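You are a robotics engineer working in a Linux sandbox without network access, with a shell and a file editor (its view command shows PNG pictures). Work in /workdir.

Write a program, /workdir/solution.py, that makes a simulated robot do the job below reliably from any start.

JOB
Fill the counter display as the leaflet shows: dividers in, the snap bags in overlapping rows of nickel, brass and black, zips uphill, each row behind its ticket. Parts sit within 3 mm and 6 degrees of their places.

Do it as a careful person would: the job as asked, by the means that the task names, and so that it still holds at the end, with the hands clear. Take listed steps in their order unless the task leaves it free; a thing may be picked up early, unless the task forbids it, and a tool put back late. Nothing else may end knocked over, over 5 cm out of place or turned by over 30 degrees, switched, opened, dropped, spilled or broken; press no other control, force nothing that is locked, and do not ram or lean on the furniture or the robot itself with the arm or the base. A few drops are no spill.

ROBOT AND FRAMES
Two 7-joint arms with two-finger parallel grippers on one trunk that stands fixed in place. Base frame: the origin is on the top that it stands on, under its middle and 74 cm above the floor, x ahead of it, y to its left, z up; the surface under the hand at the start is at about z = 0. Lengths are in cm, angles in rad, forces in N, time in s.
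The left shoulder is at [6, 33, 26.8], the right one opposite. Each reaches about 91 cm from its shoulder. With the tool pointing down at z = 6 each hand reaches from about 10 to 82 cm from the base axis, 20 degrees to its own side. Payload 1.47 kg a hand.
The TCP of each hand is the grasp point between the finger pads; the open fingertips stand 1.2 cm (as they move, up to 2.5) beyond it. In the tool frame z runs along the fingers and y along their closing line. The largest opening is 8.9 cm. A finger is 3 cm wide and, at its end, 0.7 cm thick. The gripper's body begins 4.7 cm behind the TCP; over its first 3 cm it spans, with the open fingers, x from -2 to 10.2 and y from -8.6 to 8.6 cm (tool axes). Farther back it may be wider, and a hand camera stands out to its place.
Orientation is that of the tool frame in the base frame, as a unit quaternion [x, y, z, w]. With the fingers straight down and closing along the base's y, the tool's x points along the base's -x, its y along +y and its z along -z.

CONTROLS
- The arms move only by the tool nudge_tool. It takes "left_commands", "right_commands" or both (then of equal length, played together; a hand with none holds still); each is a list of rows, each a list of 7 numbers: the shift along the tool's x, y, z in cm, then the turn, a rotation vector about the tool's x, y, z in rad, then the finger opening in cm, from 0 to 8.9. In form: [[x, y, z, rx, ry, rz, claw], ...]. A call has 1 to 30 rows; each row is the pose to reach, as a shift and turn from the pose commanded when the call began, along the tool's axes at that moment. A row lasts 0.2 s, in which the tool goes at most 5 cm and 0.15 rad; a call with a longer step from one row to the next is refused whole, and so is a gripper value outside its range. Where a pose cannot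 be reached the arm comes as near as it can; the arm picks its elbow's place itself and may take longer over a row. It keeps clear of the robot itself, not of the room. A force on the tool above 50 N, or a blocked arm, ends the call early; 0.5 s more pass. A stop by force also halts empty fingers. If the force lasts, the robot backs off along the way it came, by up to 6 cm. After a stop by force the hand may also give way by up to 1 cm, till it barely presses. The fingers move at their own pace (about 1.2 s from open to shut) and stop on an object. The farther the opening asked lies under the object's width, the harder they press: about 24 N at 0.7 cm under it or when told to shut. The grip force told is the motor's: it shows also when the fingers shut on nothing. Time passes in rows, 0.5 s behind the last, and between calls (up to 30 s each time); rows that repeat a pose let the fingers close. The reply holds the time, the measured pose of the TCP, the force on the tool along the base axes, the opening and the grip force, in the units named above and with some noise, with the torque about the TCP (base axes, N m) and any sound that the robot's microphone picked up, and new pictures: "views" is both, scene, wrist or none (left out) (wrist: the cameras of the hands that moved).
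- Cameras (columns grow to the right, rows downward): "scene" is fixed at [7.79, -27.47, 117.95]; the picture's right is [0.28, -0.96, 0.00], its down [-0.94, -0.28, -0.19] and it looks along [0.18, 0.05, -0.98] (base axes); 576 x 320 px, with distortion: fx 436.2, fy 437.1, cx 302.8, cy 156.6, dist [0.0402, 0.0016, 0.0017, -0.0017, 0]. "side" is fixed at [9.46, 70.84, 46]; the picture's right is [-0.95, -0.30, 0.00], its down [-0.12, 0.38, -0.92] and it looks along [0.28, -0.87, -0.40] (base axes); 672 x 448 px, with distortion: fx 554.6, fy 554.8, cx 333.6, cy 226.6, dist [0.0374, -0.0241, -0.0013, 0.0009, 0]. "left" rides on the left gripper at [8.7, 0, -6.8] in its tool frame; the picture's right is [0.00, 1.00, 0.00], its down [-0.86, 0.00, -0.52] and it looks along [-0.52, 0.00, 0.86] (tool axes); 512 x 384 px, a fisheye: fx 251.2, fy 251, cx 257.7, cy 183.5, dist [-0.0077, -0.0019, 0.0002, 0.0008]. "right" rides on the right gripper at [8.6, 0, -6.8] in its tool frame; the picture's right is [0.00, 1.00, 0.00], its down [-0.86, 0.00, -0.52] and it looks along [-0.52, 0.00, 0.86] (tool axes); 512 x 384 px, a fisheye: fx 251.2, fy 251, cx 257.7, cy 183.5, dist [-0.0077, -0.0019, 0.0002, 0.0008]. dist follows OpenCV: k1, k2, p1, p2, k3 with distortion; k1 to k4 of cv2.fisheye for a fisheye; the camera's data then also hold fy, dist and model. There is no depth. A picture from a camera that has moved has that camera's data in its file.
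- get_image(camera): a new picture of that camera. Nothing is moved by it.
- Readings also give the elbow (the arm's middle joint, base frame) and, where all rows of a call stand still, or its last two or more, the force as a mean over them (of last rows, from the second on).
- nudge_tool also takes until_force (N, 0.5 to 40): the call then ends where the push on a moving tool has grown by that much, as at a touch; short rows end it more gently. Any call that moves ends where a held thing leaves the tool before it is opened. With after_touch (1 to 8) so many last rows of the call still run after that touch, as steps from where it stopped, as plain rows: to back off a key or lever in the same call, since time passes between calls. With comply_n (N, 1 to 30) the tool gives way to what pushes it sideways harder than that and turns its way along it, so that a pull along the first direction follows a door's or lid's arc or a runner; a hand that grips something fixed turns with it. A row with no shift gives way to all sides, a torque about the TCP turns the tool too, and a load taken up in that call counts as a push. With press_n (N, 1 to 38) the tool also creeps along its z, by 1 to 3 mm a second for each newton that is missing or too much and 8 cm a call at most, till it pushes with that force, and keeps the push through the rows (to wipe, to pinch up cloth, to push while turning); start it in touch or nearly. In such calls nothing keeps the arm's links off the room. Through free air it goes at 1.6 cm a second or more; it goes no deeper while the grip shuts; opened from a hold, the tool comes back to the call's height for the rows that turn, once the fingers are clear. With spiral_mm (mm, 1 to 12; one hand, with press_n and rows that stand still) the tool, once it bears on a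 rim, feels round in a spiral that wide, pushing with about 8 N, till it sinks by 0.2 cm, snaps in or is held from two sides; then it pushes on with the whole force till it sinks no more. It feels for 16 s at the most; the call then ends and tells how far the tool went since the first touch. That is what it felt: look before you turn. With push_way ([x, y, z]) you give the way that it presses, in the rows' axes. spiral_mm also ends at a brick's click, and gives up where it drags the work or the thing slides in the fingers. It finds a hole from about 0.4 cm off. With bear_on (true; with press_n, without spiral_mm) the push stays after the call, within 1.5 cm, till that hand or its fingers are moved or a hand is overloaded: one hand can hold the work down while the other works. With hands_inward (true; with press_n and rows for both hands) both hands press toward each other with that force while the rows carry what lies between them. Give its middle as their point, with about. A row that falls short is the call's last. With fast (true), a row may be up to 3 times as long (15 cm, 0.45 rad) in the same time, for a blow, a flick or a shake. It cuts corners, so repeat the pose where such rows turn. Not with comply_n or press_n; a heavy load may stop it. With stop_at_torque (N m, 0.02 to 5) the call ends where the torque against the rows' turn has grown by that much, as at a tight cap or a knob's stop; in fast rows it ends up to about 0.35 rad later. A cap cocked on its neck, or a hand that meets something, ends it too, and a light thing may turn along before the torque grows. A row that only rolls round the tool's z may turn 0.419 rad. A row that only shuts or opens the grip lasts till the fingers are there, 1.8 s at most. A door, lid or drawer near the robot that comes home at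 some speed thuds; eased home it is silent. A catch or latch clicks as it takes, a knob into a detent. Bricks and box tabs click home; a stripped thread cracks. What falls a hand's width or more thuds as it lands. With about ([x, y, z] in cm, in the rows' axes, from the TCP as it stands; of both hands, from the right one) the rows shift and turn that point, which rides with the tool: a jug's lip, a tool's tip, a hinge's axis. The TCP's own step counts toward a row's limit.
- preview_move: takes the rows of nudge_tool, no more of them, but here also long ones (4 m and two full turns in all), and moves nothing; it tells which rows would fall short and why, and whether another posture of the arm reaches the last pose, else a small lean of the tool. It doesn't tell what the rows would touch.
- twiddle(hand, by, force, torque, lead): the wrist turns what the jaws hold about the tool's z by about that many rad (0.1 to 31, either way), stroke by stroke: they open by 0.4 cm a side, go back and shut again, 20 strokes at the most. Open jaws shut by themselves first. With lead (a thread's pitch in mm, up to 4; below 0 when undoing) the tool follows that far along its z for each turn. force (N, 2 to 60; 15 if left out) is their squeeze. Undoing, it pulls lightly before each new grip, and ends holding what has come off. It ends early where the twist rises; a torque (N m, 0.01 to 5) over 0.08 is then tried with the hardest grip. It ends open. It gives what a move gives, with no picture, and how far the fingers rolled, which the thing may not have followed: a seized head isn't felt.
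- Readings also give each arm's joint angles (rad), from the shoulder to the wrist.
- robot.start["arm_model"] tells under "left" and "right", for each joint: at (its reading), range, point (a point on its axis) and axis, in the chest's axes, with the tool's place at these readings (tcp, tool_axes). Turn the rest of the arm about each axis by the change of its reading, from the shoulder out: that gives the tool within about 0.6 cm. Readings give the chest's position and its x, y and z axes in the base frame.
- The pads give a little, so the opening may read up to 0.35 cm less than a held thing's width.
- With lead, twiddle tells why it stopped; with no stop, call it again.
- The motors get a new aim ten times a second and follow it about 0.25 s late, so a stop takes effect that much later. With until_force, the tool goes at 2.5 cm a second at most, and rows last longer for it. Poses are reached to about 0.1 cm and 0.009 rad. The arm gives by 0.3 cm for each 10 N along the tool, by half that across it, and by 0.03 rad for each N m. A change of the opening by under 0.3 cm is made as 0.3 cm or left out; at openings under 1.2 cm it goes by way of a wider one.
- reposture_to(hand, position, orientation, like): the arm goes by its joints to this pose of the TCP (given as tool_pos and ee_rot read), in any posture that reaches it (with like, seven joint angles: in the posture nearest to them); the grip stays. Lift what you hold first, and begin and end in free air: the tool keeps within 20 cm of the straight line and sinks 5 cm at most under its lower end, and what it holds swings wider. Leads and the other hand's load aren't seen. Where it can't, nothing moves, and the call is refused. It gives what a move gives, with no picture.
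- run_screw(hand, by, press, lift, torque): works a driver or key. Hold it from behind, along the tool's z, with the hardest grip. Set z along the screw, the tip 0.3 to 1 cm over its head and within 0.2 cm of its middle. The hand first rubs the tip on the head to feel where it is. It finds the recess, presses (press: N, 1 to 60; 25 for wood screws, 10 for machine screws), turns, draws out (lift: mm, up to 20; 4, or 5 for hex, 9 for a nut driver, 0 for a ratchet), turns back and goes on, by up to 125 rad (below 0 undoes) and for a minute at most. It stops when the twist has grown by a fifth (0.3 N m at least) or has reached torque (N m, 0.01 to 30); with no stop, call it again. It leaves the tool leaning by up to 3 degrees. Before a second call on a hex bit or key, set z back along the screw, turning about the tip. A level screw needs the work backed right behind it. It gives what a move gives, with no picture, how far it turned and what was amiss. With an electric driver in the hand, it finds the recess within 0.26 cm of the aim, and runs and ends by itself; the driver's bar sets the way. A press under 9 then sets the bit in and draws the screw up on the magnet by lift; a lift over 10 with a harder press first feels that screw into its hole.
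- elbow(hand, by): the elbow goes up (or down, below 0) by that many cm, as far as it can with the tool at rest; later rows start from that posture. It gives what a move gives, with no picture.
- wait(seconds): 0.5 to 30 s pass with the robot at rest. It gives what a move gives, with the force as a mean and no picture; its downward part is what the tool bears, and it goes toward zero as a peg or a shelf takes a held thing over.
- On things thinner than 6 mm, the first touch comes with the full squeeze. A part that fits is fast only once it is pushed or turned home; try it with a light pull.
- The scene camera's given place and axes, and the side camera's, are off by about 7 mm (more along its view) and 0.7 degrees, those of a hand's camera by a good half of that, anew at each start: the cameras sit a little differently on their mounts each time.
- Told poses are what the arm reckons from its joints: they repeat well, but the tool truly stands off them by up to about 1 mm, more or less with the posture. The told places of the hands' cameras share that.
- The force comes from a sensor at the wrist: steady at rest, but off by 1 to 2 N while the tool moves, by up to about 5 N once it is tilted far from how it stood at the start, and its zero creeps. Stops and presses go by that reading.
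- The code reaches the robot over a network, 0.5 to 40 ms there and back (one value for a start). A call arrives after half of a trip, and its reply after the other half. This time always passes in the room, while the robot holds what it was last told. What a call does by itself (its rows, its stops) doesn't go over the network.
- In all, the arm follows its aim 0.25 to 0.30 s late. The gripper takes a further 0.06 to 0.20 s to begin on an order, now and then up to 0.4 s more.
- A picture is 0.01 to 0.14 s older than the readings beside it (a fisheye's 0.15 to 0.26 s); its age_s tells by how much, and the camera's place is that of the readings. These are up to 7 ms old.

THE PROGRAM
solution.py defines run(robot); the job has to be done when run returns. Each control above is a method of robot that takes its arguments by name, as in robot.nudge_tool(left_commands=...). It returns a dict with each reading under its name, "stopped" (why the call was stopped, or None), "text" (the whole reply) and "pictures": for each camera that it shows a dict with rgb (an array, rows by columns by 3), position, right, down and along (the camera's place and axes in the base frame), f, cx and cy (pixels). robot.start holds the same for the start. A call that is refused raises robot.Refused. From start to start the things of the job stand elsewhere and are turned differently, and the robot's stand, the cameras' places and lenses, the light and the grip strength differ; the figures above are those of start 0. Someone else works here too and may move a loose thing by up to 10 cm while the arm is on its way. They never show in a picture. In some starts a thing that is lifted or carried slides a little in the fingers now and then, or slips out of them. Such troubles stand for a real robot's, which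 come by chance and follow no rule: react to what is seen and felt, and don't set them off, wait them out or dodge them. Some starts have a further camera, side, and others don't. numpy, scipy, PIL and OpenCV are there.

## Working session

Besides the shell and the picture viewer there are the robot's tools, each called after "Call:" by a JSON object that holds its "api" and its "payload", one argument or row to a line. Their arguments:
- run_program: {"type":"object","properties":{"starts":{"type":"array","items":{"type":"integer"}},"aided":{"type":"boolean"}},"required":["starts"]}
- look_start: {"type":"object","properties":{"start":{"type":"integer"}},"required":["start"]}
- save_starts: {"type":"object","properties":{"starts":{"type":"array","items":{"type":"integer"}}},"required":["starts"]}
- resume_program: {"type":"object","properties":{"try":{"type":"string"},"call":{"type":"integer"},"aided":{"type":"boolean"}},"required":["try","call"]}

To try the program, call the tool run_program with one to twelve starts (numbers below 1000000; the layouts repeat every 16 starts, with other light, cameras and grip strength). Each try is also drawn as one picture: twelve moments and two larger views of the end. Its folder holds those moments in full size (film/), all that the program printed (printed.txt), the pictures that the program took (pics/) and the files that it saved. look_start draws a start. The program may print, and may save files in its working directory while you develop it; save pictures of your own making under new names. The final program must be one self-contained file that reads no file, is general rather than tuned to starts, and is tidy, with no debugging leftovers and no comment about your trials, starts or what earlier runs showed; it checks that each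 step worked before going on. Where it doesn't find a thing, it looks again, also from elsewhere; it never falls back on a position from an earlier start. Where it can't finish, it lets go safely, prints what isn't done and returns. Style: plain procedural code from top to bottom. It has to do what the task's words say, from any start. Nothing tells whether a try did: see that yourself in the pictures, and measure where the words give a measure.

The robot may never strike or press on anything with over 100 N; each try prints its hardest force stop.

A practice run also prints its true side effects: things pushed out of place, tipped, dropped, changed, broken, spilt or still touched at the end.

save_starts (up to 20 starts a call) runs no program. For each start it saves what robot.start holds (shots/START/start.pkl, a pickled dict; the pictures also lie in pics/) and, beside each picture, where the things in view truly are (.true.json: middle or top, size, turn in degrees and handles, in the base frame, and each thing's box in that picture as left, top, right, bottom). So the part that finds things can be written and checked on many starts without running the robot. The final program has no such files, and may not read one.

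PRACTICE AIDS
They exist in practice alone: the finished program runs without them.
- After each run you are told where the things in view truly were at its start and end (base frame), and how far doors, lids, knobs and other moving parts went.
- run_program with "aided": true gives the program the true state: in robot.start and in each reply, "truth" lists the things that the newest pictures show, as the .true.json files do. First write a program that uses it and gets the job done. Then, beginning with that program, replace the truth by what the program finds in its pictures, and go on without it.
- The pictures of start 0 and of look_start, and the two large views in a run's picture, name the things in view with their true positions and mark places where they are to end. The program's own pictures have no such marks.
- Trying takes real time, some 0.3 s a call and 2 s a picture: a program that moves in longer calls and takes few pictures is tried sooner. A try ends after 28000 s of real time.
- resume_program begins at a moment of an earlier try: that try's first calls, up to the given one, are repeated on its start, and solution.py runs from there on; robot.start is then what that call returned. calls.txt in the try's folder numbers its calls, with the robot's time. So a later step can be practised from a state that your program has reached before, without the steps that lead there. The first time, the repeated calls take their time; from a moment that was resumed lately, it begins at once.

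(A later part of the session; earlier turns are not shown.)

```bash
cd /workdir; ls runs | tail -12; wc -l dev/p*.py solution.py
```

```text
044_start192
044_start193
044_start195
044_start211
045_start102
045_start103
045_start104
045_start108
045_start3
045_start45
045_start55
045_start61
   127 dev/p1_geom.py
   290 dev/p2_arm.py
    97 dev/p3_cam.py
   470 dev/p4_see.py
   893 dev/p5_job.py
     6 dev/pics.py
  1957 solution.py
  3840 total
```

```bash
cd /workdir; ls runs/045_start61; tail -60 runs/045_start61/notes.txt | cut -c1-220; cat runs/045_start61/printed.txt | tail -20
```

```text
calls.txt
film
film.png
log.pkl
notes.txt
pics
printed.txt
solution.py
st.pkl
[79|577]   plate? 0.70 32 [ 38.68 -12.80   2.25] [-0.04  0.01  1.00] ink 0.031 0.000 0.49
[79|577]   plate? 0.54 27 [ 33.00 -12.01   3.62] [ 0.20 -0.58  0.79] ink 0.169 0.000 0.58
[79|577]   plate? 0.50 27 [ 31.40 -13.23   3.34] [0.77 0.11 0.62] ink 0.145 0.120 0.50
[79|577]   plate? 0.42 33 [ 32.05 -13.58   1.90] [-0.55 -0.80  0.25] ink 0.176 0.174 0.52
[80|582] sweep (4, -28) ['0.49 (34,-35)', '0.47 (20,-56)', '0.47 (20,-34)']
[81|586]   plate 0.00 0 [ 25.37 -47.49   0.00] err [18.27 13.88] -25.5
[85|602]   plate? 0.46 35 [ 31.61 -30.56   3.46] [ 0.02 -1.00 -0.10] ink 0.160 0.159 0.52
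[85|602]   plate? 0.53 43 [ 31.53 -30.46   2.32] [ 0.14  0.97 -0.21] ink 0.118 0.107 0.45
[85|602]   plate? 0.49 30 [ 33.80 -30.08   5.67] [ 0.55  0.26 -0.80] ink 0.178 0.167 0.47
[86|607]   plate 0.00 0 [  9.11 -45.52   0.00] err [17.44 -2.48] 55.5
[90|620]   plate? 0.41 18 [ 26.32 -37.56   5.37] [-0.40 -0.90  0.15] ink 0.021 0.013 0.51
[90|620]   plate? 0.62 18 [ 19.18 -33.00   1.89] [ 0.09 -0.31  0.95] ink 0.017 0.000 0.44
[90|620]   plate? 0.48 21 [ 22.06 -37.75   5.72] [ 0.34 -0.94  0.10] ink 0.033 0.012 0.49
[90|620]   plate? 0.54 15 [ 21.07 -35.88   3.89] [ 0.25 -0.16  0.95] ink 0.015 0.000 0.43
[90|620]   plate? 0.56 22 [ 27.49 -36.54   4.18] [ 0.52  0.05 -0.85] ink 0.032 0.013 0.50
[90|620]   plate? 0.50 15 [ 20.33 -34.67   2.76] [ 0.14 -0.08  0.99] ink 0.015 0.000 0.42
[90|620]   plate? 0.57 25 [ 28.38 -35.30   3.11] [-0.20 -0.98  0.09] ink 0.027 0.015 0.51
[90|620]   plate? 0.68 32 [ 19.14 -31.88   0.69] [-0.09 -1.00  0.04] ink 0.024 0.017 0.49
[91|627] sweep (-14, 36) ['0.49 (21,3)', '0.44 (19,5)']
[96|644]   plate? 0.45 30 [ 20.12 -12.33   2.79] [ 0.96 -0.26  0.14] ink 0.185 0.162 0.47
[96|644]   plate? 0.46 32 [ 21.21 -11.79   3.18] [ 0.05  0.99 -0.10] ink 0.186 0.176 0.55
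[96|644]   plate? 0.41 26 [ 19.54 -13.02   1.31] [ 0.98 -0.08  0.20] ink 0.169 0.149 0.66
[96|644]   plate? 0.45 18 [ 23.00 -12.79   4.38] [-0.35 -0.64 -0.68] ink 0.196 0.126 0.67
[97|649]   plate 0.00 0 [ 8.57 -6.86  0.00] err [-21.09  -5.72] -31.5
[101|664]   plate? 0.41 25 [ 20.03 -13.10   1.28] [ 0.94 -0.32 -0.07] ink 0.175 0.160 0.43
[101|664]   plate? 0.44 28 [ 20.95 -11.31   3.85] [ 0.01  0.97 -0.24] ink 0.194 0.172 0.62
[101|664]   plate? 0.44 25 [ 21.39 -12.00   5.49] [-0.99 -0.09  0.06] ink 0.189 0.174 0.57
[101|664]   plate? 0.46 22 [ 28.19 -11.33   5.57] [0.67 0.62 0.41] ink 0.175 0.139 0.51
[101|664]   plate? 0.45 25 [ 20.94 -10.05   4.24] [ 0.96 -0.21 -0.18] ink 0.187 0.184 0.52
[102|671] sweep (-14, -36) ['0.47 (27,-60)', '0.42 (31,-35)']
[103|675]   plate 0.00 0 [ 34.78 -47.54   0.00] err [17.66 23.27] -26.0
[107|687]   plate? 0.69 18 [ 33.54 -55.95   1.96] [-0.07  0.07  1.00] ink 0.000 0.000 0.00
[107|687]   plate? 0.57 25 [ 30.98 -38.27   4.98] [-0.54 -0.83 -0.09] ink 0.036 0.020 0.49
[107|687]   plate? 0.44 20 [ 22.87 -37.90   5.21] [-0.06 -1.00  0.02] ink 0.029 0.012 0.50
[107|687]   plate? 0.45 20 [ 27.12 -38.82   5.62] [ 0.46  0.13 -0.88] ink 0.030 0.013 0.50
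[107|687]   plate? 0.41 18 [ 28.69 -38.68   5.52] [ 0.31 -0.95  0.01] ink 0.032 0.014 0.51
[107|687]   plate? 0.43 12 [ 24.62 -35.70   3.23] [ 0.00 -0.18  0.98] ink 0.013 0.000 0.45
[107|687]   plate? 0.45 20 [ 29.57 -36.37   3.64] [-0.38 -0.92 -0.06] ink 0.028 0.018 0.50
[107|687]   plate? 0.49 26 [ 19.82 -37.62   5.21] [ 0.20 -0.98  0.02] ink 0.079 0.059 0.46
[112|708]   plate? 0.45 40 [ 32.83 -30.13   3.20] [0.95 0.02 0.31] ink 0.133 0.116 0.55
[112|708]   plate? 0.42 37 [ 31.44 -30.87   1.90] [ 0.15  0.81 -0.56] ink 0.139 0.109 0.41
[112|708]   plate? 0.49 43 [ 32.65 -29.94   5.01] [ 1.00 -0.02 -0.02] ink 0.201 0.172 0.43
[112|708]   plate? 0.41 20 [ 30.53 -32.57   3.89] [-0.46 -0.11  0.88] ink 0.121 0.000 0.46
[113|713] sweep (18, -34) ['0.54 (33,-52)']
[118|731]   plate? 0.62 25 [ 33.59 -55.81   1.71] [-0.07  0.00  1.00] ink 0.093 0.000 0.51
[118|731]   plate? 0.41 36 [ 32.70 -55.70   1.30] [ 0.72 -0.02  0.69] ink 0.090 0.047 0.49
[118|731]   plate? 0.55 38 [ 32.83 -55.72   3.45] [ 0.50 -0.04 -0.86] ink 0.127 0.041 0.73
[118|731]   plate? 0.59 29 [ 34.40 -34.21   1.72] [-0.03 -0.98  0.19] ink 0.073 0.018 0.47
[118|731]   plate? 0.56 28 [ 34.44 -34.54   2.11] [-0.01 -0.98  0.20] ink 0.092 0.017 0.48
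[118|731]   plate? 0.44 17 [ 32.84 -36.20   3.37] [0.07 0.01 1.00] ink 0.018 0.000 0.40
[118|731]   plate? 0.50 17 [ 33.40 -35.02   2.24] [-0.01 -0.03  1.00] ink 0.016 0.000 0.41
[118|731]   fallen [ 34.40 -34.21   1.72] up [-0.03 -0.98  0.19] normal [0.02 0.19 0.98] [([12.8, -28.3, 0.1], -94.0, 90)]
[122|748]   plate? 0.42 35 [ 31.09 -30.66   1.38] [ 0.15  0.80 -0.58] ink 0.164 0.102 0.42
[122|748]   plate? 0.41 32 [ 31.38 -29.26   1.54] [ 0.00 -0.87 -0.50] ink 0.160 0.113 0.43
[123|752] sweep (18, 30) ['0.45 (42,-3)']
[124|755]   plate 0.00 0 [ 52.50 -10.71   0.00] err [-20.32  38.37] 61.0
[128|770]   plate? 0.71 30 [ 38.71 -12.82   2.29] [-0.07  0.03  1.00] ink 0.015 0.000 0.45
[128|770]   plate? 0.42 32 [ 34.38 -13.73   2.90] [-0.97  0.15 -0.19] ink 0.140 0.128 0.56
[128|770]   plate? 0.41 26 [ 34.72 -12.81   5.03] [ 0.28 -0.85  0.46] ink 0.211 0.188 0.42
[129|776] sweep (-16, 0) []
Not finished: no black ticket can be found and brought to its place
Not in place: black ticket, nickel ticket
real 1379 s, 130 pictures, 12 done
```

```bash
cd /workdir; grep -v 'plate?' runs/045_start61/notes.txt | tail -75 | head -58 | cut -c1-200
```

```text
[45|348] brass bag at [ 19.53 -39.61   0.00] plan right [ 0.00 -0.19 -0.98] [-1.85 -0.76  1.16  2.74 -2.50 -0.99  1.72]
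[45|349]   route 2 [ 1.15 -0.58 -1.14  2.74  2.50 -0.99 -2.71]
[46|358]   pile 0.49 [ 19.37 -39.58   0.00] err [-0.07 -1.13] -0.5
[46|364]   gripped 4.76 21.1 [-0.5, 0.2, 0.2]
[47|370]   display 1.00 [ 26.77 -21.34   0.05] -94.56
[48|378]   display 0.91 [ 26.74 -21.33   0.06] -94.66
[48|378]   TRUE [ 0.01 -5.02  3.20] yaw -0 tilt 22
[48|378]   misfit 0.62 [ 0.05  0.60 -0.00] 1.0 0.65
[48|378] guesses black bag ['0.87 (10,5)']
[49|383]   pile 0.59 [9.94 5.33 0.00] err [-0.09 -1.07] 0.0
[49|383]   flap 0.001 0.089 shine 0.44
[49|383] black bag at [9.94 5.33 0.00] plan right [-0.00 -0.68 -0.73] [ 1.12  0.29  0.00  2.13  0.57  1.31 -2.59]
[50|386]   pile 0.59 [9.98 5.34 0.00] err [-0.09 -1.02] -1.0
[50|392]   gripped 4.72 23.5 [-0.4, 1.0, 0.4]
[51|399]   display 1.00 [ 26.74 -21.19   0.06] -94.36
[52|407]   display 0.96 [ 26.77 -21.18   0.08] -94.51
[52|407]   TRUE [ 8.22 -5.07  3.20] yaw -0 tilt 22
[52|407]   misfit 0.51 [ 0.15  0.30 -0.00] -3.0 0.65
[52|413]   lower short 0.76 [0.1, -0.2, 0.7]
[52|414]   lower short 0.74 [-0.4, -0.4, 1.3]
[52|414]   stands high by -0.06
[52|423]   lower short 0.81 [-0.4, -0.5, 0.9]
[52|424]   lower short 0.81 [-0.1, -0.4, 1.0]
[52|424]   stands high by 0.01
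[52|425] guesses brass ticket ['0.87 (34,-41)', '0.65 (34,-38)', '0.62 (46,26)', '0.52 (34,-44)', '0.45 (43,26)']
[53|428]   plate 0.91 10 [ 33.44 -40.18  -0.00] err [-0.02 -0.06] 0.2
[53|428] brass ticket at [ 33.44 -40.18   0.00] plan right [ 0.25  0.00 -0.97] [-0.06 -0.52  0.00  2.86 -0.35  0.81 -1.39]
[54|434]   plate 1.00 5 [ 33.48 -40.18   0.00] err [-0.02 -0.02] 0.3
[54|439]   gripped 0.2 24.6 [-0.1, -0.7, 0.2]
[55|445]   held 0.00 0 [0.00 0.00 0.00] [0.00 0.00 0.00] 0.2 TRUE [-0.03  0.03  0.05] tilt 0
[55|445]   display 1.00 [ 26.84 -21.26   0.09] -94.64
[56|447]   held 0.00 0 [0.00 0.00 0.00] [0.00 0.00 0.00] 0.2 TRUE [ 0.01 -0.03  0.00] tilt 0
[56|447]   display 0.88 [ 26.89 -21.24   0.13] -94.3
[56|450]   lower short 0.95 [-1.5, 0.0, -0.5]
[56|452]   lower short 0.49 [-1.2, -0.6, -0.1]
[56|452]   lower short 0.49 [-1.0, -0.6, -0.3]
[56|458]   lower short 0.77 [-0.2, -1.1, 0.7]
[56|459]   lower short 0.74 [-0.1, -0.7, 1.8]
[56|459]   stands high by -0.06
[57|462]   display 0.80 [ 26.74 -21.24   0.09] -94.48
[57|462]   TRUE [  0.02 -10.53   2.40] yaw -1 tilt 0
[57|462] guesses black ticket []
[58|466]   plate 1.00 11 [ 33.64 -47.93  -0.00] err [-0.07  0.14] -0.1
[59|469]   plate 1.00 11 [ 33.56 -48.01  -0.02] err [0.01 0.06] -1.5
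[59|469] black ticket at [ 33.56 -48.01   0.00] plan right [ 0.64 -0.00 -0.76] [ 0.02 -0.36  0.00  2.82 -0.90  0.96  2.26]
[60|476]   plate 1.00 5 [ 33.64 -48.01  -0.00] err [0.01 0.14] 0.2
[60|482]   gripped 0.2 24.4 [-0.2, -0.7, 0.0]
[60|484]   route 2 [ 1.12 -0.51  0.00  2.87 -0.24  1.46  2.88]
[61|488]   held 1.00 5 [-0.03  0.15 -0.00] [-0.03 -0.00 -1.92] 0.2 TRUE [-0.02  0.08 -0.02] tilt 0
[61|488]   display 1.00 [ 26.74 -21.20   0.03] -94.67
[62|490]   held 0.60 3 [-0.03  0.12 -0.99] [-0.03 -0.00  0.34] 0.2 TRUE [-0.02 -0.03 -0.03] tilt 0
[62|490]   display 1.00 [ 26.70 -21.17   0.10] -94.67
[62|493]   lower short 0.13 [-0.1, -0.6, 0.9]
[62|499]   stands high by -0.80
[62|500] SETBACK the black ticket has fallen over
[62|500]   route 2 [ 2.27 -0.61  0.00  2.91 -0.30  1.49 -0.35]
[63|507]   route 2 [-0.71 -0.48  0.00  2.83  0.29  1.45  0.33]
[65|518]   route 2 [ 2.24 -1.13 -0.71  2.81  2.50 -1.39 -2.29]
```

```bash
cd /workdir; sed -n 1,460p dev/p5_job.py
```

```text
# ---------------------------------------------------------------- looking around

SWEEP = ((0, 0), (4, 28), (4, -28), (-14, 36), (-14, -36), (18, -34), (18, 30), (-16, 0))
ZONE = 52.0
HOVER = 7.5
MOST_FAILURES = 24


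def look_any(st, target, distance, headings=None, pitch=-0.45):
    return (look(st, st['main'], target, distance, headings, pitch)
            or look(st, other(st['main']), target, distance, headings, pitch))


def sweep(st, distance, offsets):
    """Pictures of the table around the display."""
    views = [look_any(st, st['display'][0] + [*offset, 0], distance) for offset in offsets]
    return [view for view in views if view]


def find_display(st):
    """Find the display roughly with the fixed camera, then exactly from above. Returns that view."""
    for attempt in range(3):
        scene = make_view(st['robot'].get_image(camera='scene')['pictures']['scene'])
        found = search([scene], DISPLAY_PATTERN, flat_pose(40, 0, 0), (40, 100), 0.7, degrees(0, 175, 5), (), 2, 15)
        places = [pose[0] for score, pose in found if score > 0.15]
        if attempt == 2:
            places += [np.array([32.0, y, 0]) for y in (0, -25, 25, -50, 50, -75, 75)]
        for place in places:
            st['main'] = min(HANDS, key=lambda h: apart(place, st['arms'][h]['base']))
            view = look(st, st['main'], place, 42)
            pose = view and spot_display(st, view, place)
            if pose:
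                st['display'] = level(pose)
                return view
        take_over(st, HANDS[attempt % 2])
        park(st, HANDS[attempt % 2])
    raise Setback('the display is nowhere to be seen')


def calibrate_hand(st, hand):
    """Picture the display from all sides, to learn how a hand's camera sits on its mount."""
    sightings = []
    for quarter in range(4):
        headings = yaw_of(st['display'][1]) + quarter * np.pi / 2 + np.array([-0.4, 0.4])
        view = look(st, hand, st['display'][0] + 2 * Z, 25, headings, -0.1)
        pose = view and spot_display(st, view, st['display'][0])
        if pose:
            sightings = [s for s in sightings if apart(s[1][0], pose[0]) < 1.5] + [(view, pose)]
            st['display'] = level(pose)
    if len(sightings) < 2:
        st['hands'] = [other(hand)]
        raise Setback(f"the {hand} hand's camera can't make out the display")
    calibrate(st, hand, sightings)
    note('calibrated', hand, len(sightings), st['mount'][hand], st['display'][0], np.degrees(yaw_of(st['display'][1])))  #dbg
    st['calibrated'].append(hand)
    return [view for view, _ in sightings]


def survey(st):
    """Map the table from high up, then calibrate the camera of the hand that is nearer to the display.

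    Whatever lies beyond the mapped zone counts as tall."""
    for hand in HANDS:
        rise(st, hand, HIGH)
    views = [find_display(st), *sweep(st, 44, SWEEP[1:3])]
    beyond = flat_pose(65, st['display'][0][1], 0)
    for score, rough in search(views, LEAFLET_PATTERN, beyond, (20, 40), 0.7, degrees(-150, -30, 3)):
        note('leaflet %.2f' % score, rough[0], np.degrees(yaw_of(rough[1])))  #dbg
        if score > 0.55:
            exact = search(views, LEAFLET_PATTERN, rough, 2, 0.25, degrees(-4, 4, 1))[0][1]
            st['tall'].append(placed(exact, LEAFLET))
    st['tall'] += [solid(corners((20, 100), beyond[0][1] + side * np.array([ZONE + 3, 160]), (0, 28))) for side in (-1, 1)]
    st['surveyed'] = True
    views += calibrate_hand(st, st['main'])
    st['views'] = [remount(view, st['mount'][view['hand']]) for view in views]


def is_loose(st, pose, views):
    """Whether a place lies on the open table, near the display and with bare wood around it."""
    local = apply(invert(st['display']), pose[0])
    wood = np.concatenate([values_at(view, WOOD, apply(pose, outline(4.6, 4.6, 0.3, 1.0))) for view in views])
    return ((abs(local[0]) > 13 or abs(local[1]) > 12) and abs(pose[0][1] - st['display'][0][1]) < ZONE
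            and clearance(pose[0] + Z, tall_solids(st)) > 0.3 and (wood > 0.5).sum() > 0.4 * np.isfinite(wood).sum())


def candidates(st, part, views, centre, reach, count):
    """Places on the open table that look like the part, as (score, pose), the best first."""
    found = search(views, part['pattern'], flat_pose(*centre[:2], 0), reach, 0.2, part['yaws'], tall_solids(st), count)
    found = [(score - 0.3 * wrong_finish(part, views, pose), pose) for score, pose in found if is_loose(st, pose, views)]
    return sorted([f for f in found if f[0] > 0.42], key=lambda f: -f[0])


def guesses(st, part, spot):
    """Likely places of a part: from the first pictures of the table, then from new ones.

    A spot close to the arm's base gets a part from close by, so that the wrist needn't flip on the way."""
    taken, base = solids_of(st['emptied']), st['arms'][st['main']]['base']
    found = [f for f in candidates(st, part, st['views'], st['display'][0], (36, ZONE), 24)
             if clearance(f[1][0] + Z, taken) > 0.8]
    note('guesses', part['name'], ['%.2f (%.0f,%.0f)' % (s, *p[0][:2]) for s, p in found[:5]])  #dbg
    yield from [level(pose) for kind, pose in st['emptied'] if kind['kind'] == part['kind'] == 'ticket'][-1:]
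    outward = (part['kind'] == 'bag') * np.sign(apart(apply(st['display'], spot[0]), base) - 23) / 200
    found = [(score + outward * apart(pose[0], base) - 0.12 * (clearance(pose[0] + Z, st['stand'][:2]) < 8), pose)
             for score, pose in found[:3] if score > 0.7 * found[0][0]]
    yield from [pose for _, pose in sorted(found, key=lambda f: -f[0])] * 2
    for name, place in st['falls'][::-1]:
        if name == part['name']:
            for st['dropped'] in (place, level(shifted(place, (st['display'][0] - place[0]) / 2)), level(st['display'])):
                yield st['dropped']
    for offset in SWEEP:
        for view in sweep(st, 34, [offset]):
            found = candidates(st, part, [view], view['camera'][0], 26, 12)
            note('sweep', offset, ['%.2f (%.0f,%.0f)' % (s, *p[0][:2]) for s, p in found[:5]])  #dbg
            yield from [pose for _, pose in found[:2]]


def refine(part, view, rough, edges):
    """A standing or lying part's exact pose near a rough one, or None if it isn't there."""
    if part['kind'] == 'bag':
        score, pose = fit_pile(view, part, rough, 0.9, 12)
        note('  pile %.2f' % score, pose[0], truth_error(part, pose))  #dbg
        return pose if score > 0.18 else None
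    pose, share, count = fit([view], rough, part[edges], (6, 4, 2), (0.5, 0.5, 0.03, 0.002, 0.002, 0.05))
    note('  plate %.2f %d' % (share, count), pose[0], truth_error(part, pose))  #dbg
    least_share, least_count = (0.55, 3) if edges == 'top edges' else (0.7, 6)
    return chain(rough, level(chain(invert(rough), pose))) if share >= least_share and count >= least_count else None


def recognise(st, part, view, near):
    """The exact pose of such a part in a picture, near the given place if there are several, or None."""
    for _, rough in sorted(candidates(st, part, [view], near, 16, 10), key=lambda f: apart(f[1][0], near) / 40 - f[0])[:3]:
        rough = search([view], part['pattern'], rough, 0.6, 0.1, degrees(-6, 6, 1.5))[0][1]
        pose = refine(part, view, rough, 'edges')
        if pose and not wrong_finish(part, [view], pose):
            return pose
    return None


def inspect(st, part, guess):
    """Look closely at a likely place. Returns the part's pose, with a bag's zip toward +y, or None."""
    distance, pitch, slants = part['look']
    used = []
    for _ in range(4):
        headings = [yaw_of(guess[1]) + half + slant for half in (0, np.pi) for slant in slants]
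        headings = [h for h in headings if all(abs(wrap(h - u)) > 0.15 for u in used)]
        view = look_any(st, guess[0] + 2 * Z, distance, headings, pitch) or look_any(st, guess[0] + Z, distance + 7)
        pose = view and recognise(st, part, view, guess[0])
        if pose is None:
            return None
        if apart(pose[0], guess[0]) < 4 and abs(wrap(yaw_of(pose[1]) - yaw_of(guess[1]), np.pi)) < 0.5:
            if part['kind'] != 'bag':
                return pose
            ahead, behind = flap(view, pose), flap(view, turned(pose, np.pi))
            note('  flap %.3f %.3f shine %.2f' % (ahead, behind, shine([view], pose, PILE_INSIDE, outline(3.1, 3.7, 1.0, 0.8), 70)))  #dbg
            if max(ahead, behind) > max(0.012, 2.5 * min(ahead, behind)) and fit_pile(view, part, pose, 0.1, 0)[0] > 0.48:
                return pose if ahead > behind else turned(pose, np.pi)
            used.append(np.arctan2(-view['tool'][1][1, 0], -view['tool'][1][0, 0]))
        guess = pose
    return None


def track_display(st, view, blockers=(), trust=1.0):
    """Bring the display's pose up to date from a picture. Returns whether the picture showed it."""
    fits = [fit_display(st, view, level(st['display']), reaches, FLAT, blockers) for reaches in ((3, 2), (7, 4, 2))]
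    moved = max(share for _, share in fits) < 0.72 and spot_display(st, view, st['display'][0], blockers)
    if moved:
        fits.append(fit_display(st, view, level(moved), (4, 2), FLAT, blockers))
    pose, share = max(fits, key=lambda f: f[1])
    note('  display %.2f' % share, pose[0], np.degrees(yaw_of(pose[1])).round(2))  #dbg
    if share < 0.64:
        return False
    change = pose[0] - st['display'][0]
    st['display'] = shifted(pose, (trust - 1) * change) if np.linalg.norm(change) < 0.3 else pose
    return True


def bare(view, pose):
    """What share of the table under and around a bag at this pose is bare in the picture."""
    wood = values_at(view, WOOD, apply(pose, corners(np.r_[-4.5:4.5:10j], np.r_[-4:6:11j], (0.9,))))
    return np.nan_to_num(wood, nan=0.7).mean()


# ---------------------------------------------------------------- picking and placing

def refused(st, hand, pose):
    """Whether the hand has failed to get to such a pose before."""
    return any(hand == h and np.linalg.norm(pose[0] - p[0]) < 1.5 and np.linalg.norm(rotvec(pose[1].T @ p[1])) < 0.15
               for h, p in st['refused'])


def reach_for(st, hand, pose, gap, floor):
    """Postures in which the hand can come straight down to the pose with its camera above the floor's height."""
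    if refused(st, hand, pose) or apply(pose, [10.2, 0, -5.9])[2] < floor:
        return []
    return postures(st, hand, [shifted(pose, HOVER * Z), pose], gap)


def choose(st, part, source, targets, hands=None):
    """The easiest way to take a part to one of the targets, as (hand, grip, postures at the source, target)."""
    best, least = None, np.inf
    ways = [(penalty + 3 * (hand != st['main']), hand, grip)
            for hand in hands or st['hands'] for penalty, grip in part['grips']]
    for penalty, hand, grip in sorted(ways, key=lambda w: w[0]):
        if penalty > least:
            break
        picks = reach_for(st, hand, chain(source, grip), part['open'][0], part['camera floor'])
        for extra, target in targets:
            if not picks or penalty + picks[0][0] + extra > least:
                continue
            puts = reach_for(st, hand, chain(chain(st['display'], target), grip), part['release'], 5.3)
            for pick, put in ((a, b) for a in picks for b in puts):
                cost = penalty + extra + pick[0] + put[0] + effort(pick[1], put[1]) + sway(st, hand, pick[1], put[1])
                if cost < least:
                    best, least = (hand, grip, [(p[0] + 3 * (p is not pick), p[1]) for p in picks], target), cost
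    return best


def approach(st, hand, pose, options, aside=0):
    """Bring the hand over a pose that it can come down to. A pose that the robot won't take isn't chosen again."""
    if not (travel(st, hand, shifted(pose, HOVER * Z + aside), options) and can_slide(st, hand, pose)):
        st['refused'].append((hand, pose))
        raise Setback(f"the {hand} hand can't get there")


def lower(st, hand, goal, force):
    """Go down gently till something firm is in the way. Returns how far the hand stays above the goal."""
    short = np.inf
    while True:
        arrived = slide(st, hand, goal, 0.4, until_force=force)
        before, short = short, st['aim'][hand][0][2] - goal[0][2]
        note('  lower short %.2f' % short, st['now'][hand + '_contact_force']) if not arrived else 0  #dbg
        if arrived or short < 0.3 or before - short < 0.25:
            return short


def feel_for_slot(st, hand):
    """Press the load down in a small spiral till it sinks in."""
    reply = st['robot'].nudge_tool(**{hand + '_commands': [[0, 0, 0, 0, 0, 0, st['gap'][hand]]] * 2},
                                   press_n=6, spiral_mm=5, push_way=(-st['aim'][hand][1][2]).tolist())
    note('  spiral', pose_now({'now': reply}, hand)[0] - pose_now(st, hand)[0], reply['time_s'] - st['now']['time_s'])  #dbg
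    settle(st, hand, reply, pose_now({'now': reply}, hand))


def let_go(st, hand, gap):
    """Open the fingers and draw the hand up."""
    st['load'] = None
    set_gap(st, hand, gap)
    rise(st, hand, st['aim'][hand][0][2] + HOVER + 1, 1.5)


def held_pose(part, view, hold):
    """A plate's pose in the hand as the picture shows it; it may have slid down."""
    expected = chain(view['tool'], hold)
    for sag in (2.0, 0.02):
        pose, share, count = fit([view], expected, part['held edges'], (9, 5, 3, 2), (0.4, 0.1, sag, 0.003, 0.003, 0.02))
        if -1.8 < pose[0][2] - expected[0][2] < -0.4:
            break
    note('  held %.2f %d' % (share, count), chain(invert(expected), pose)[0], np.degrees(rotvec(chain(invert(expected), pose)[1])), view['gap'], 'TRUE', truth_held(part, expected))  #dbg
    note('  end', measure(view, pose, DIVIDER_ENDS, 2, ())[3]) if part['kind'] == 'divider' else 0  #dbg
    if part['kind'] == 'divider' and part['failures'] < 2:
        if share < 0.45 or (measure(view, pose, DIVIDER_ENDS, 2, ())[3] < 0.06).any():
            raise Setback("the divider doesn't sit straight in the fingers")
    return chain(invert(view['tool']), pose) if share >= 0.6 else hold


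def grasp(st, part, hand):
    """Shut the fingers. Returns whether they hold something as thick as the part."""
    return part['widths'][0] < set_gap(st, hand, part['shut']) < part['widths'][1]


def take_up(st, part, hand, points, back):
    """Take note of the load in a hand, and of the tool's pose at which it can be put back."""
    gap = gap_now(st, hand)
    st['load'], st['dropped'] = {**part, 'from': back, 'points': points, 'least gap': gap - min(0.3, gap / 2)}, None


def lift(st, hand):
    here = st['aim'][hand]
    slide(st, hand, shifted(here, 1.5 * Z), 0.5)
    rise(st, hand, here[0][2] + HOVER + 0.5)


def pick(st, part, source, plan):
    """Grasp and lift a part, every other time with the fingers less wide. Returns its pose in the hand."""
    hand, grip, options, _ = plan
    opening = part['open'][part['failures'] % 2]
    take_over(st, hand)
    set_gap(st, hand, opening)
    approach(st, hand, chain(source, grip), options)
    seen = refine(part, snap(st, hand), source, 'top edges')
    if seen and apart(seen[0], source[0]) < 0.85:
        shift, rot = chain(invert(source), seen if hand in st['calibrated'] else source)
        source = chain(source, (shift * part['seen from above'], rot if part['kind'] == 'divider' else np.eye(3)))
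    elif part['failures'] < 2:
        raise Setback(f"the {part['name']} is no longer where it was")
    at, hold = chain(source, grip), invert(grip)
    if source[1][2, 2] < 0.99:
        lower(st, hand, shifted(at, 3 * source[1][:, 2]), 5)
    if lower(st, hand, at, 5) > 0.6 + source[0][2] / 5 or not grasp(st, part, hand):
        note('  missed', gap_now(st, hand))  #dbg
        let_go(st, hand, opening)
        raise Setback(f"the fingers missed the {part['name']}")
    note('  gripped', gap_now(st, hand), st['now'][hand + '_grip_force'], st['now'][hand + '_contact_force'])  #dbg
    st['emptied'].append((part, source))
    take_up(st, part, hand, apply(hold, part['points']), at)
    lift(st, hand)
    return hold


def hover(st, part, hand, hold, target, heights=()):
    """Hold a part over its target and picture both, then from the lower heights. Returns the tool's pose at the target."""
    heights, at = list(heights), chain(chain(st['display'], target), invert(hold))
    for round_number in range(len(heights) + 4):
        over, here = shifted(at, st['display'][1] @ [0, part['aside'], 0]), st['aim'][hand]
        if clearance(apply(over, hand_points(0.0)), st['stand']) < 0.5:
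            over = at
        if apart(over[0], here[0]) > 1.8 or np.linalg.norm(rotvec(at[1].T @ here[1])) > 0.1:
            rise(st, hand, at[0][2] + HOVER)
            approach(st, hand, at, reach_for(st, hand, at, part['release'], 0), over[0] - at[0])
        elif heights:
            slide(st, hand, shifted(over, heights.pop(0) * Z), 1.5)
        elif round_number:
            return at
        view = snap(st, hand)
        seen = hold if part['kind'] == 'bag' else held_pose(part, view, hold)
        if not track_display(st, view, solids_of([(part, seen)], view['tool']), 0.5 if part['kind'] == 'bag' else 1.0):
            raise Setback('the display is out of sight')
        seat = apply(st['display'], target[0]), level(st['display'])[1] @ target[1]
        at = chain(seat, invert(seen))
    raise Setback('the display keeps moving')


def press_top(st, hand, top, force):
    """Press on a plate with one fingertip, which just touches it at the given pose. Returns how far it stands too high."""
    aside = 0.35 * top[1][:, 1] * np.sign(top[1][:, 1] @ (top[0] - st['arms'][hand]['base']))
    set_gap(st, hand, 0.0)
    slide(st, hand, shifted(top, aside + 1.5 * Z), 1.0)
    high = lower(st, hand, shifted(top, aside - 0.8 * Z), force) - 0.8
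    note('  stands high by %.2f' % high)  #dbg
    slide(st, hand, shifted(top, (2.0 + max(high, 0)) * Z), 1.0)
    return high


def touching(pose, height):
    """The pose, raised or lowered so that the shut fingertips end at this height."""
    return shifted(pose, (height - apply(pose, hand_points(0.0))[:, 2].min()) * Z)


def press_home(st, part, hand, target):
    """Let go of a plate and press on its top. Returns how far it stands too high."""
    here = st['aim'][hand]
    top = touching(here, target[0][2] + part['top'])
    rise(st, hand, touching(here, WALL_Z)[0][2], 0.3)
    st['load'] = None
    set_gap(st, hand, part['release'])
    rise(st, hand, top[0][2] + 1.6, 1.0)
    high = press_top(st, hand, top, 4)
    if high < -0.45:
        st['dropped'] = flat_pose(*here[0][:2], 0)
        raise Setback(f"the {part['name']} has fallen over")
    return high


def insert(st, part, hand, hold, target):
    """Lower a plate into its slot, a little to one side after another if it catches."""
    for shift in part['tries']:
        at = hover(st, part, hand, hold, chain(target, ([*shift, 0], np.eye(3))), [part['way in'][0][1]])
        *way, seat = [shifted(at, st['display'][1] @ [0, back, height]) for back, height in part['way in']]
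        if all(lower(st, hand, goal, 3.5) < 0.4 for goal in way[1:]):
            if lower(st, hand, seat, 3.5) > part['allowed'] and part['kind'] == 'ticket':
                feel_for_slot(st, hand)
            held, load = st['aim'][hand], st['load']
            if held[0][2] - seat[0][2] < part['allowed']:
                if press_home(st, part, hand, target) < 0.35:
                    return
                set_gap(st, hand, part['release'])
                lower(st, hand, held, 4)
                set_gap(st, hand, part['shut'])
                st['load'] = load
        note('  insert failed', shift)  #dbg
        rise(st, hand, way[0][0][2], 0.5)
    raise Setback(f"the {part['name']} won't go into its slot")


def deliver(st, part, hand, hold, target):
    if part['kind'] == 'bag':
        at = hover(st, part, hand, hold, target)
        if not slide(st, hand, shifted(at, 4 * Z), 1.5) or lower(st, hand, at, 4) > 1.5:
            raise Setback(f"something is in the way of the {part['name']}")
        let_go(st, hand, part['release'])
    else:
        insert(st, part, hand, hold, target)
        rise(st, hand, st['aim'][hand][0][2] + HOVER - 2)


def set_down(st, hand, pose):
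    """Put the load down with the tool at the pose or, if the hand can't get there, right below it."""
    load = st['load']
    rise(st, hand, pose[0][2] + HOVER)
    if not travel(st, hand, shifted(pose, HOVER * Z), reach_for(st, hand, pose, load['release'], 0)):
        pose = shifted(st['aim'][hand], (pose[0][2] - st['aim'][hand][0][2]) * Z)
    lower(st, hand, pose, 4)
    let_go(st, hand, load['release'])
    return level(pose)


def put_back(st):
    """Put the load, if there is one, back where it came from."""
    try:
        if st['load']:
            st['dropped'] = set_down(st, st['working'], st['load']['from'])
    except Setback:
        pass


def relay(st, part, source, targets):
    """Carry a bag to a bare place from which it can be taken to a target. Returns its new pose, or None."""
    places = [pose for kind, pose in st['emptied']
              if kind['kind'] == 'bag' and apart(pose[0], source[0]) > 9 and not in_display(st, pose[0])]
    for place in sorted(places, key=lambda p: apart(p[0], source[0])):
        ends = [(0, chain(invert(st['display']), pose)) for pose in (place, turned(place, np.pi))
                if choose(st, part, pose, targets)]
        plan = choose(st, part, source, ends, HANDS)
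        view = plan and look_any(st, place[0], 22)
        if view and bare(view, place) > 0.93:
            hold, place = pick(st, part, source, plan), chain(st['display'], plan[3])
            note('  relay to', place[0])  #dbg
            set_down(st, plan[0], chain(place, invert(hold)))
            return place
    return None


def drag(st, source, height, goals):
    """Draw a lying part, with the fingertips on it, to the first goal within reach. Returns that goal, or None."""
    presses = [grip_on(heading, pitch, (0, 0, height), 2.42) for pitch in (0, 0.12, 0.3, -0.3, 0.5)
               for heading in np.r_[0:16:2, 1:16:2] * np.pi / 8]
    hands = sorted(HANDS, key=lambda h: (apart(source[0], st['arms'][h]['base']) < 15, h != st['main']))
    for ahead, hand, goal, press in product((0, 1.7), hands, goals, presses):
        way = ahead * (goal[0] - source[0]) / max(apart(goal[0], source[0]), 1.7)
        at, end = shifted(chain(source, press), way), shifted(chain(goal, press), way)
        options = not refused(st, hand, at) and postures(st, hand, [shifted(at, HOVER * Z), at, end], 0.0)
        if options:
            take_over(st, hand)
            set_gap(st, hand, 0.0)
            approach(st, hand, at, options)
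            lower(st, hand, shifted(at, -1.0 * Z), 3)
            note('  drag', hand, goal[0] - source[0], st['aim'][hand][0] - at[0], st['now'][hand + '_contact_force'])  #dbg
            slide(st, hand, chain(goal, chain(invert(source), st['aim'][hand])), 0.3, press_n=6)
            note('  dragged', pose_now(st, hand)[0] - at[0], st['now'][hand + '_contact_force'])  #dbg
            st['aim'][hand] = pose_now(st, hand)
            if apart(st['aim'][hand][0], end[0]) > 1.5:
                st['refused'].append((hand, at))
            let_go(st, hand, 0.0)
            return level(goal)
    return None


def bag_goals(st, part, source, targets):
    """Places near a bag where there is room to grasp it, the best first."""
    goals = [shifted(source, length * way) for length in (4, 6.5) for way in RING]
```

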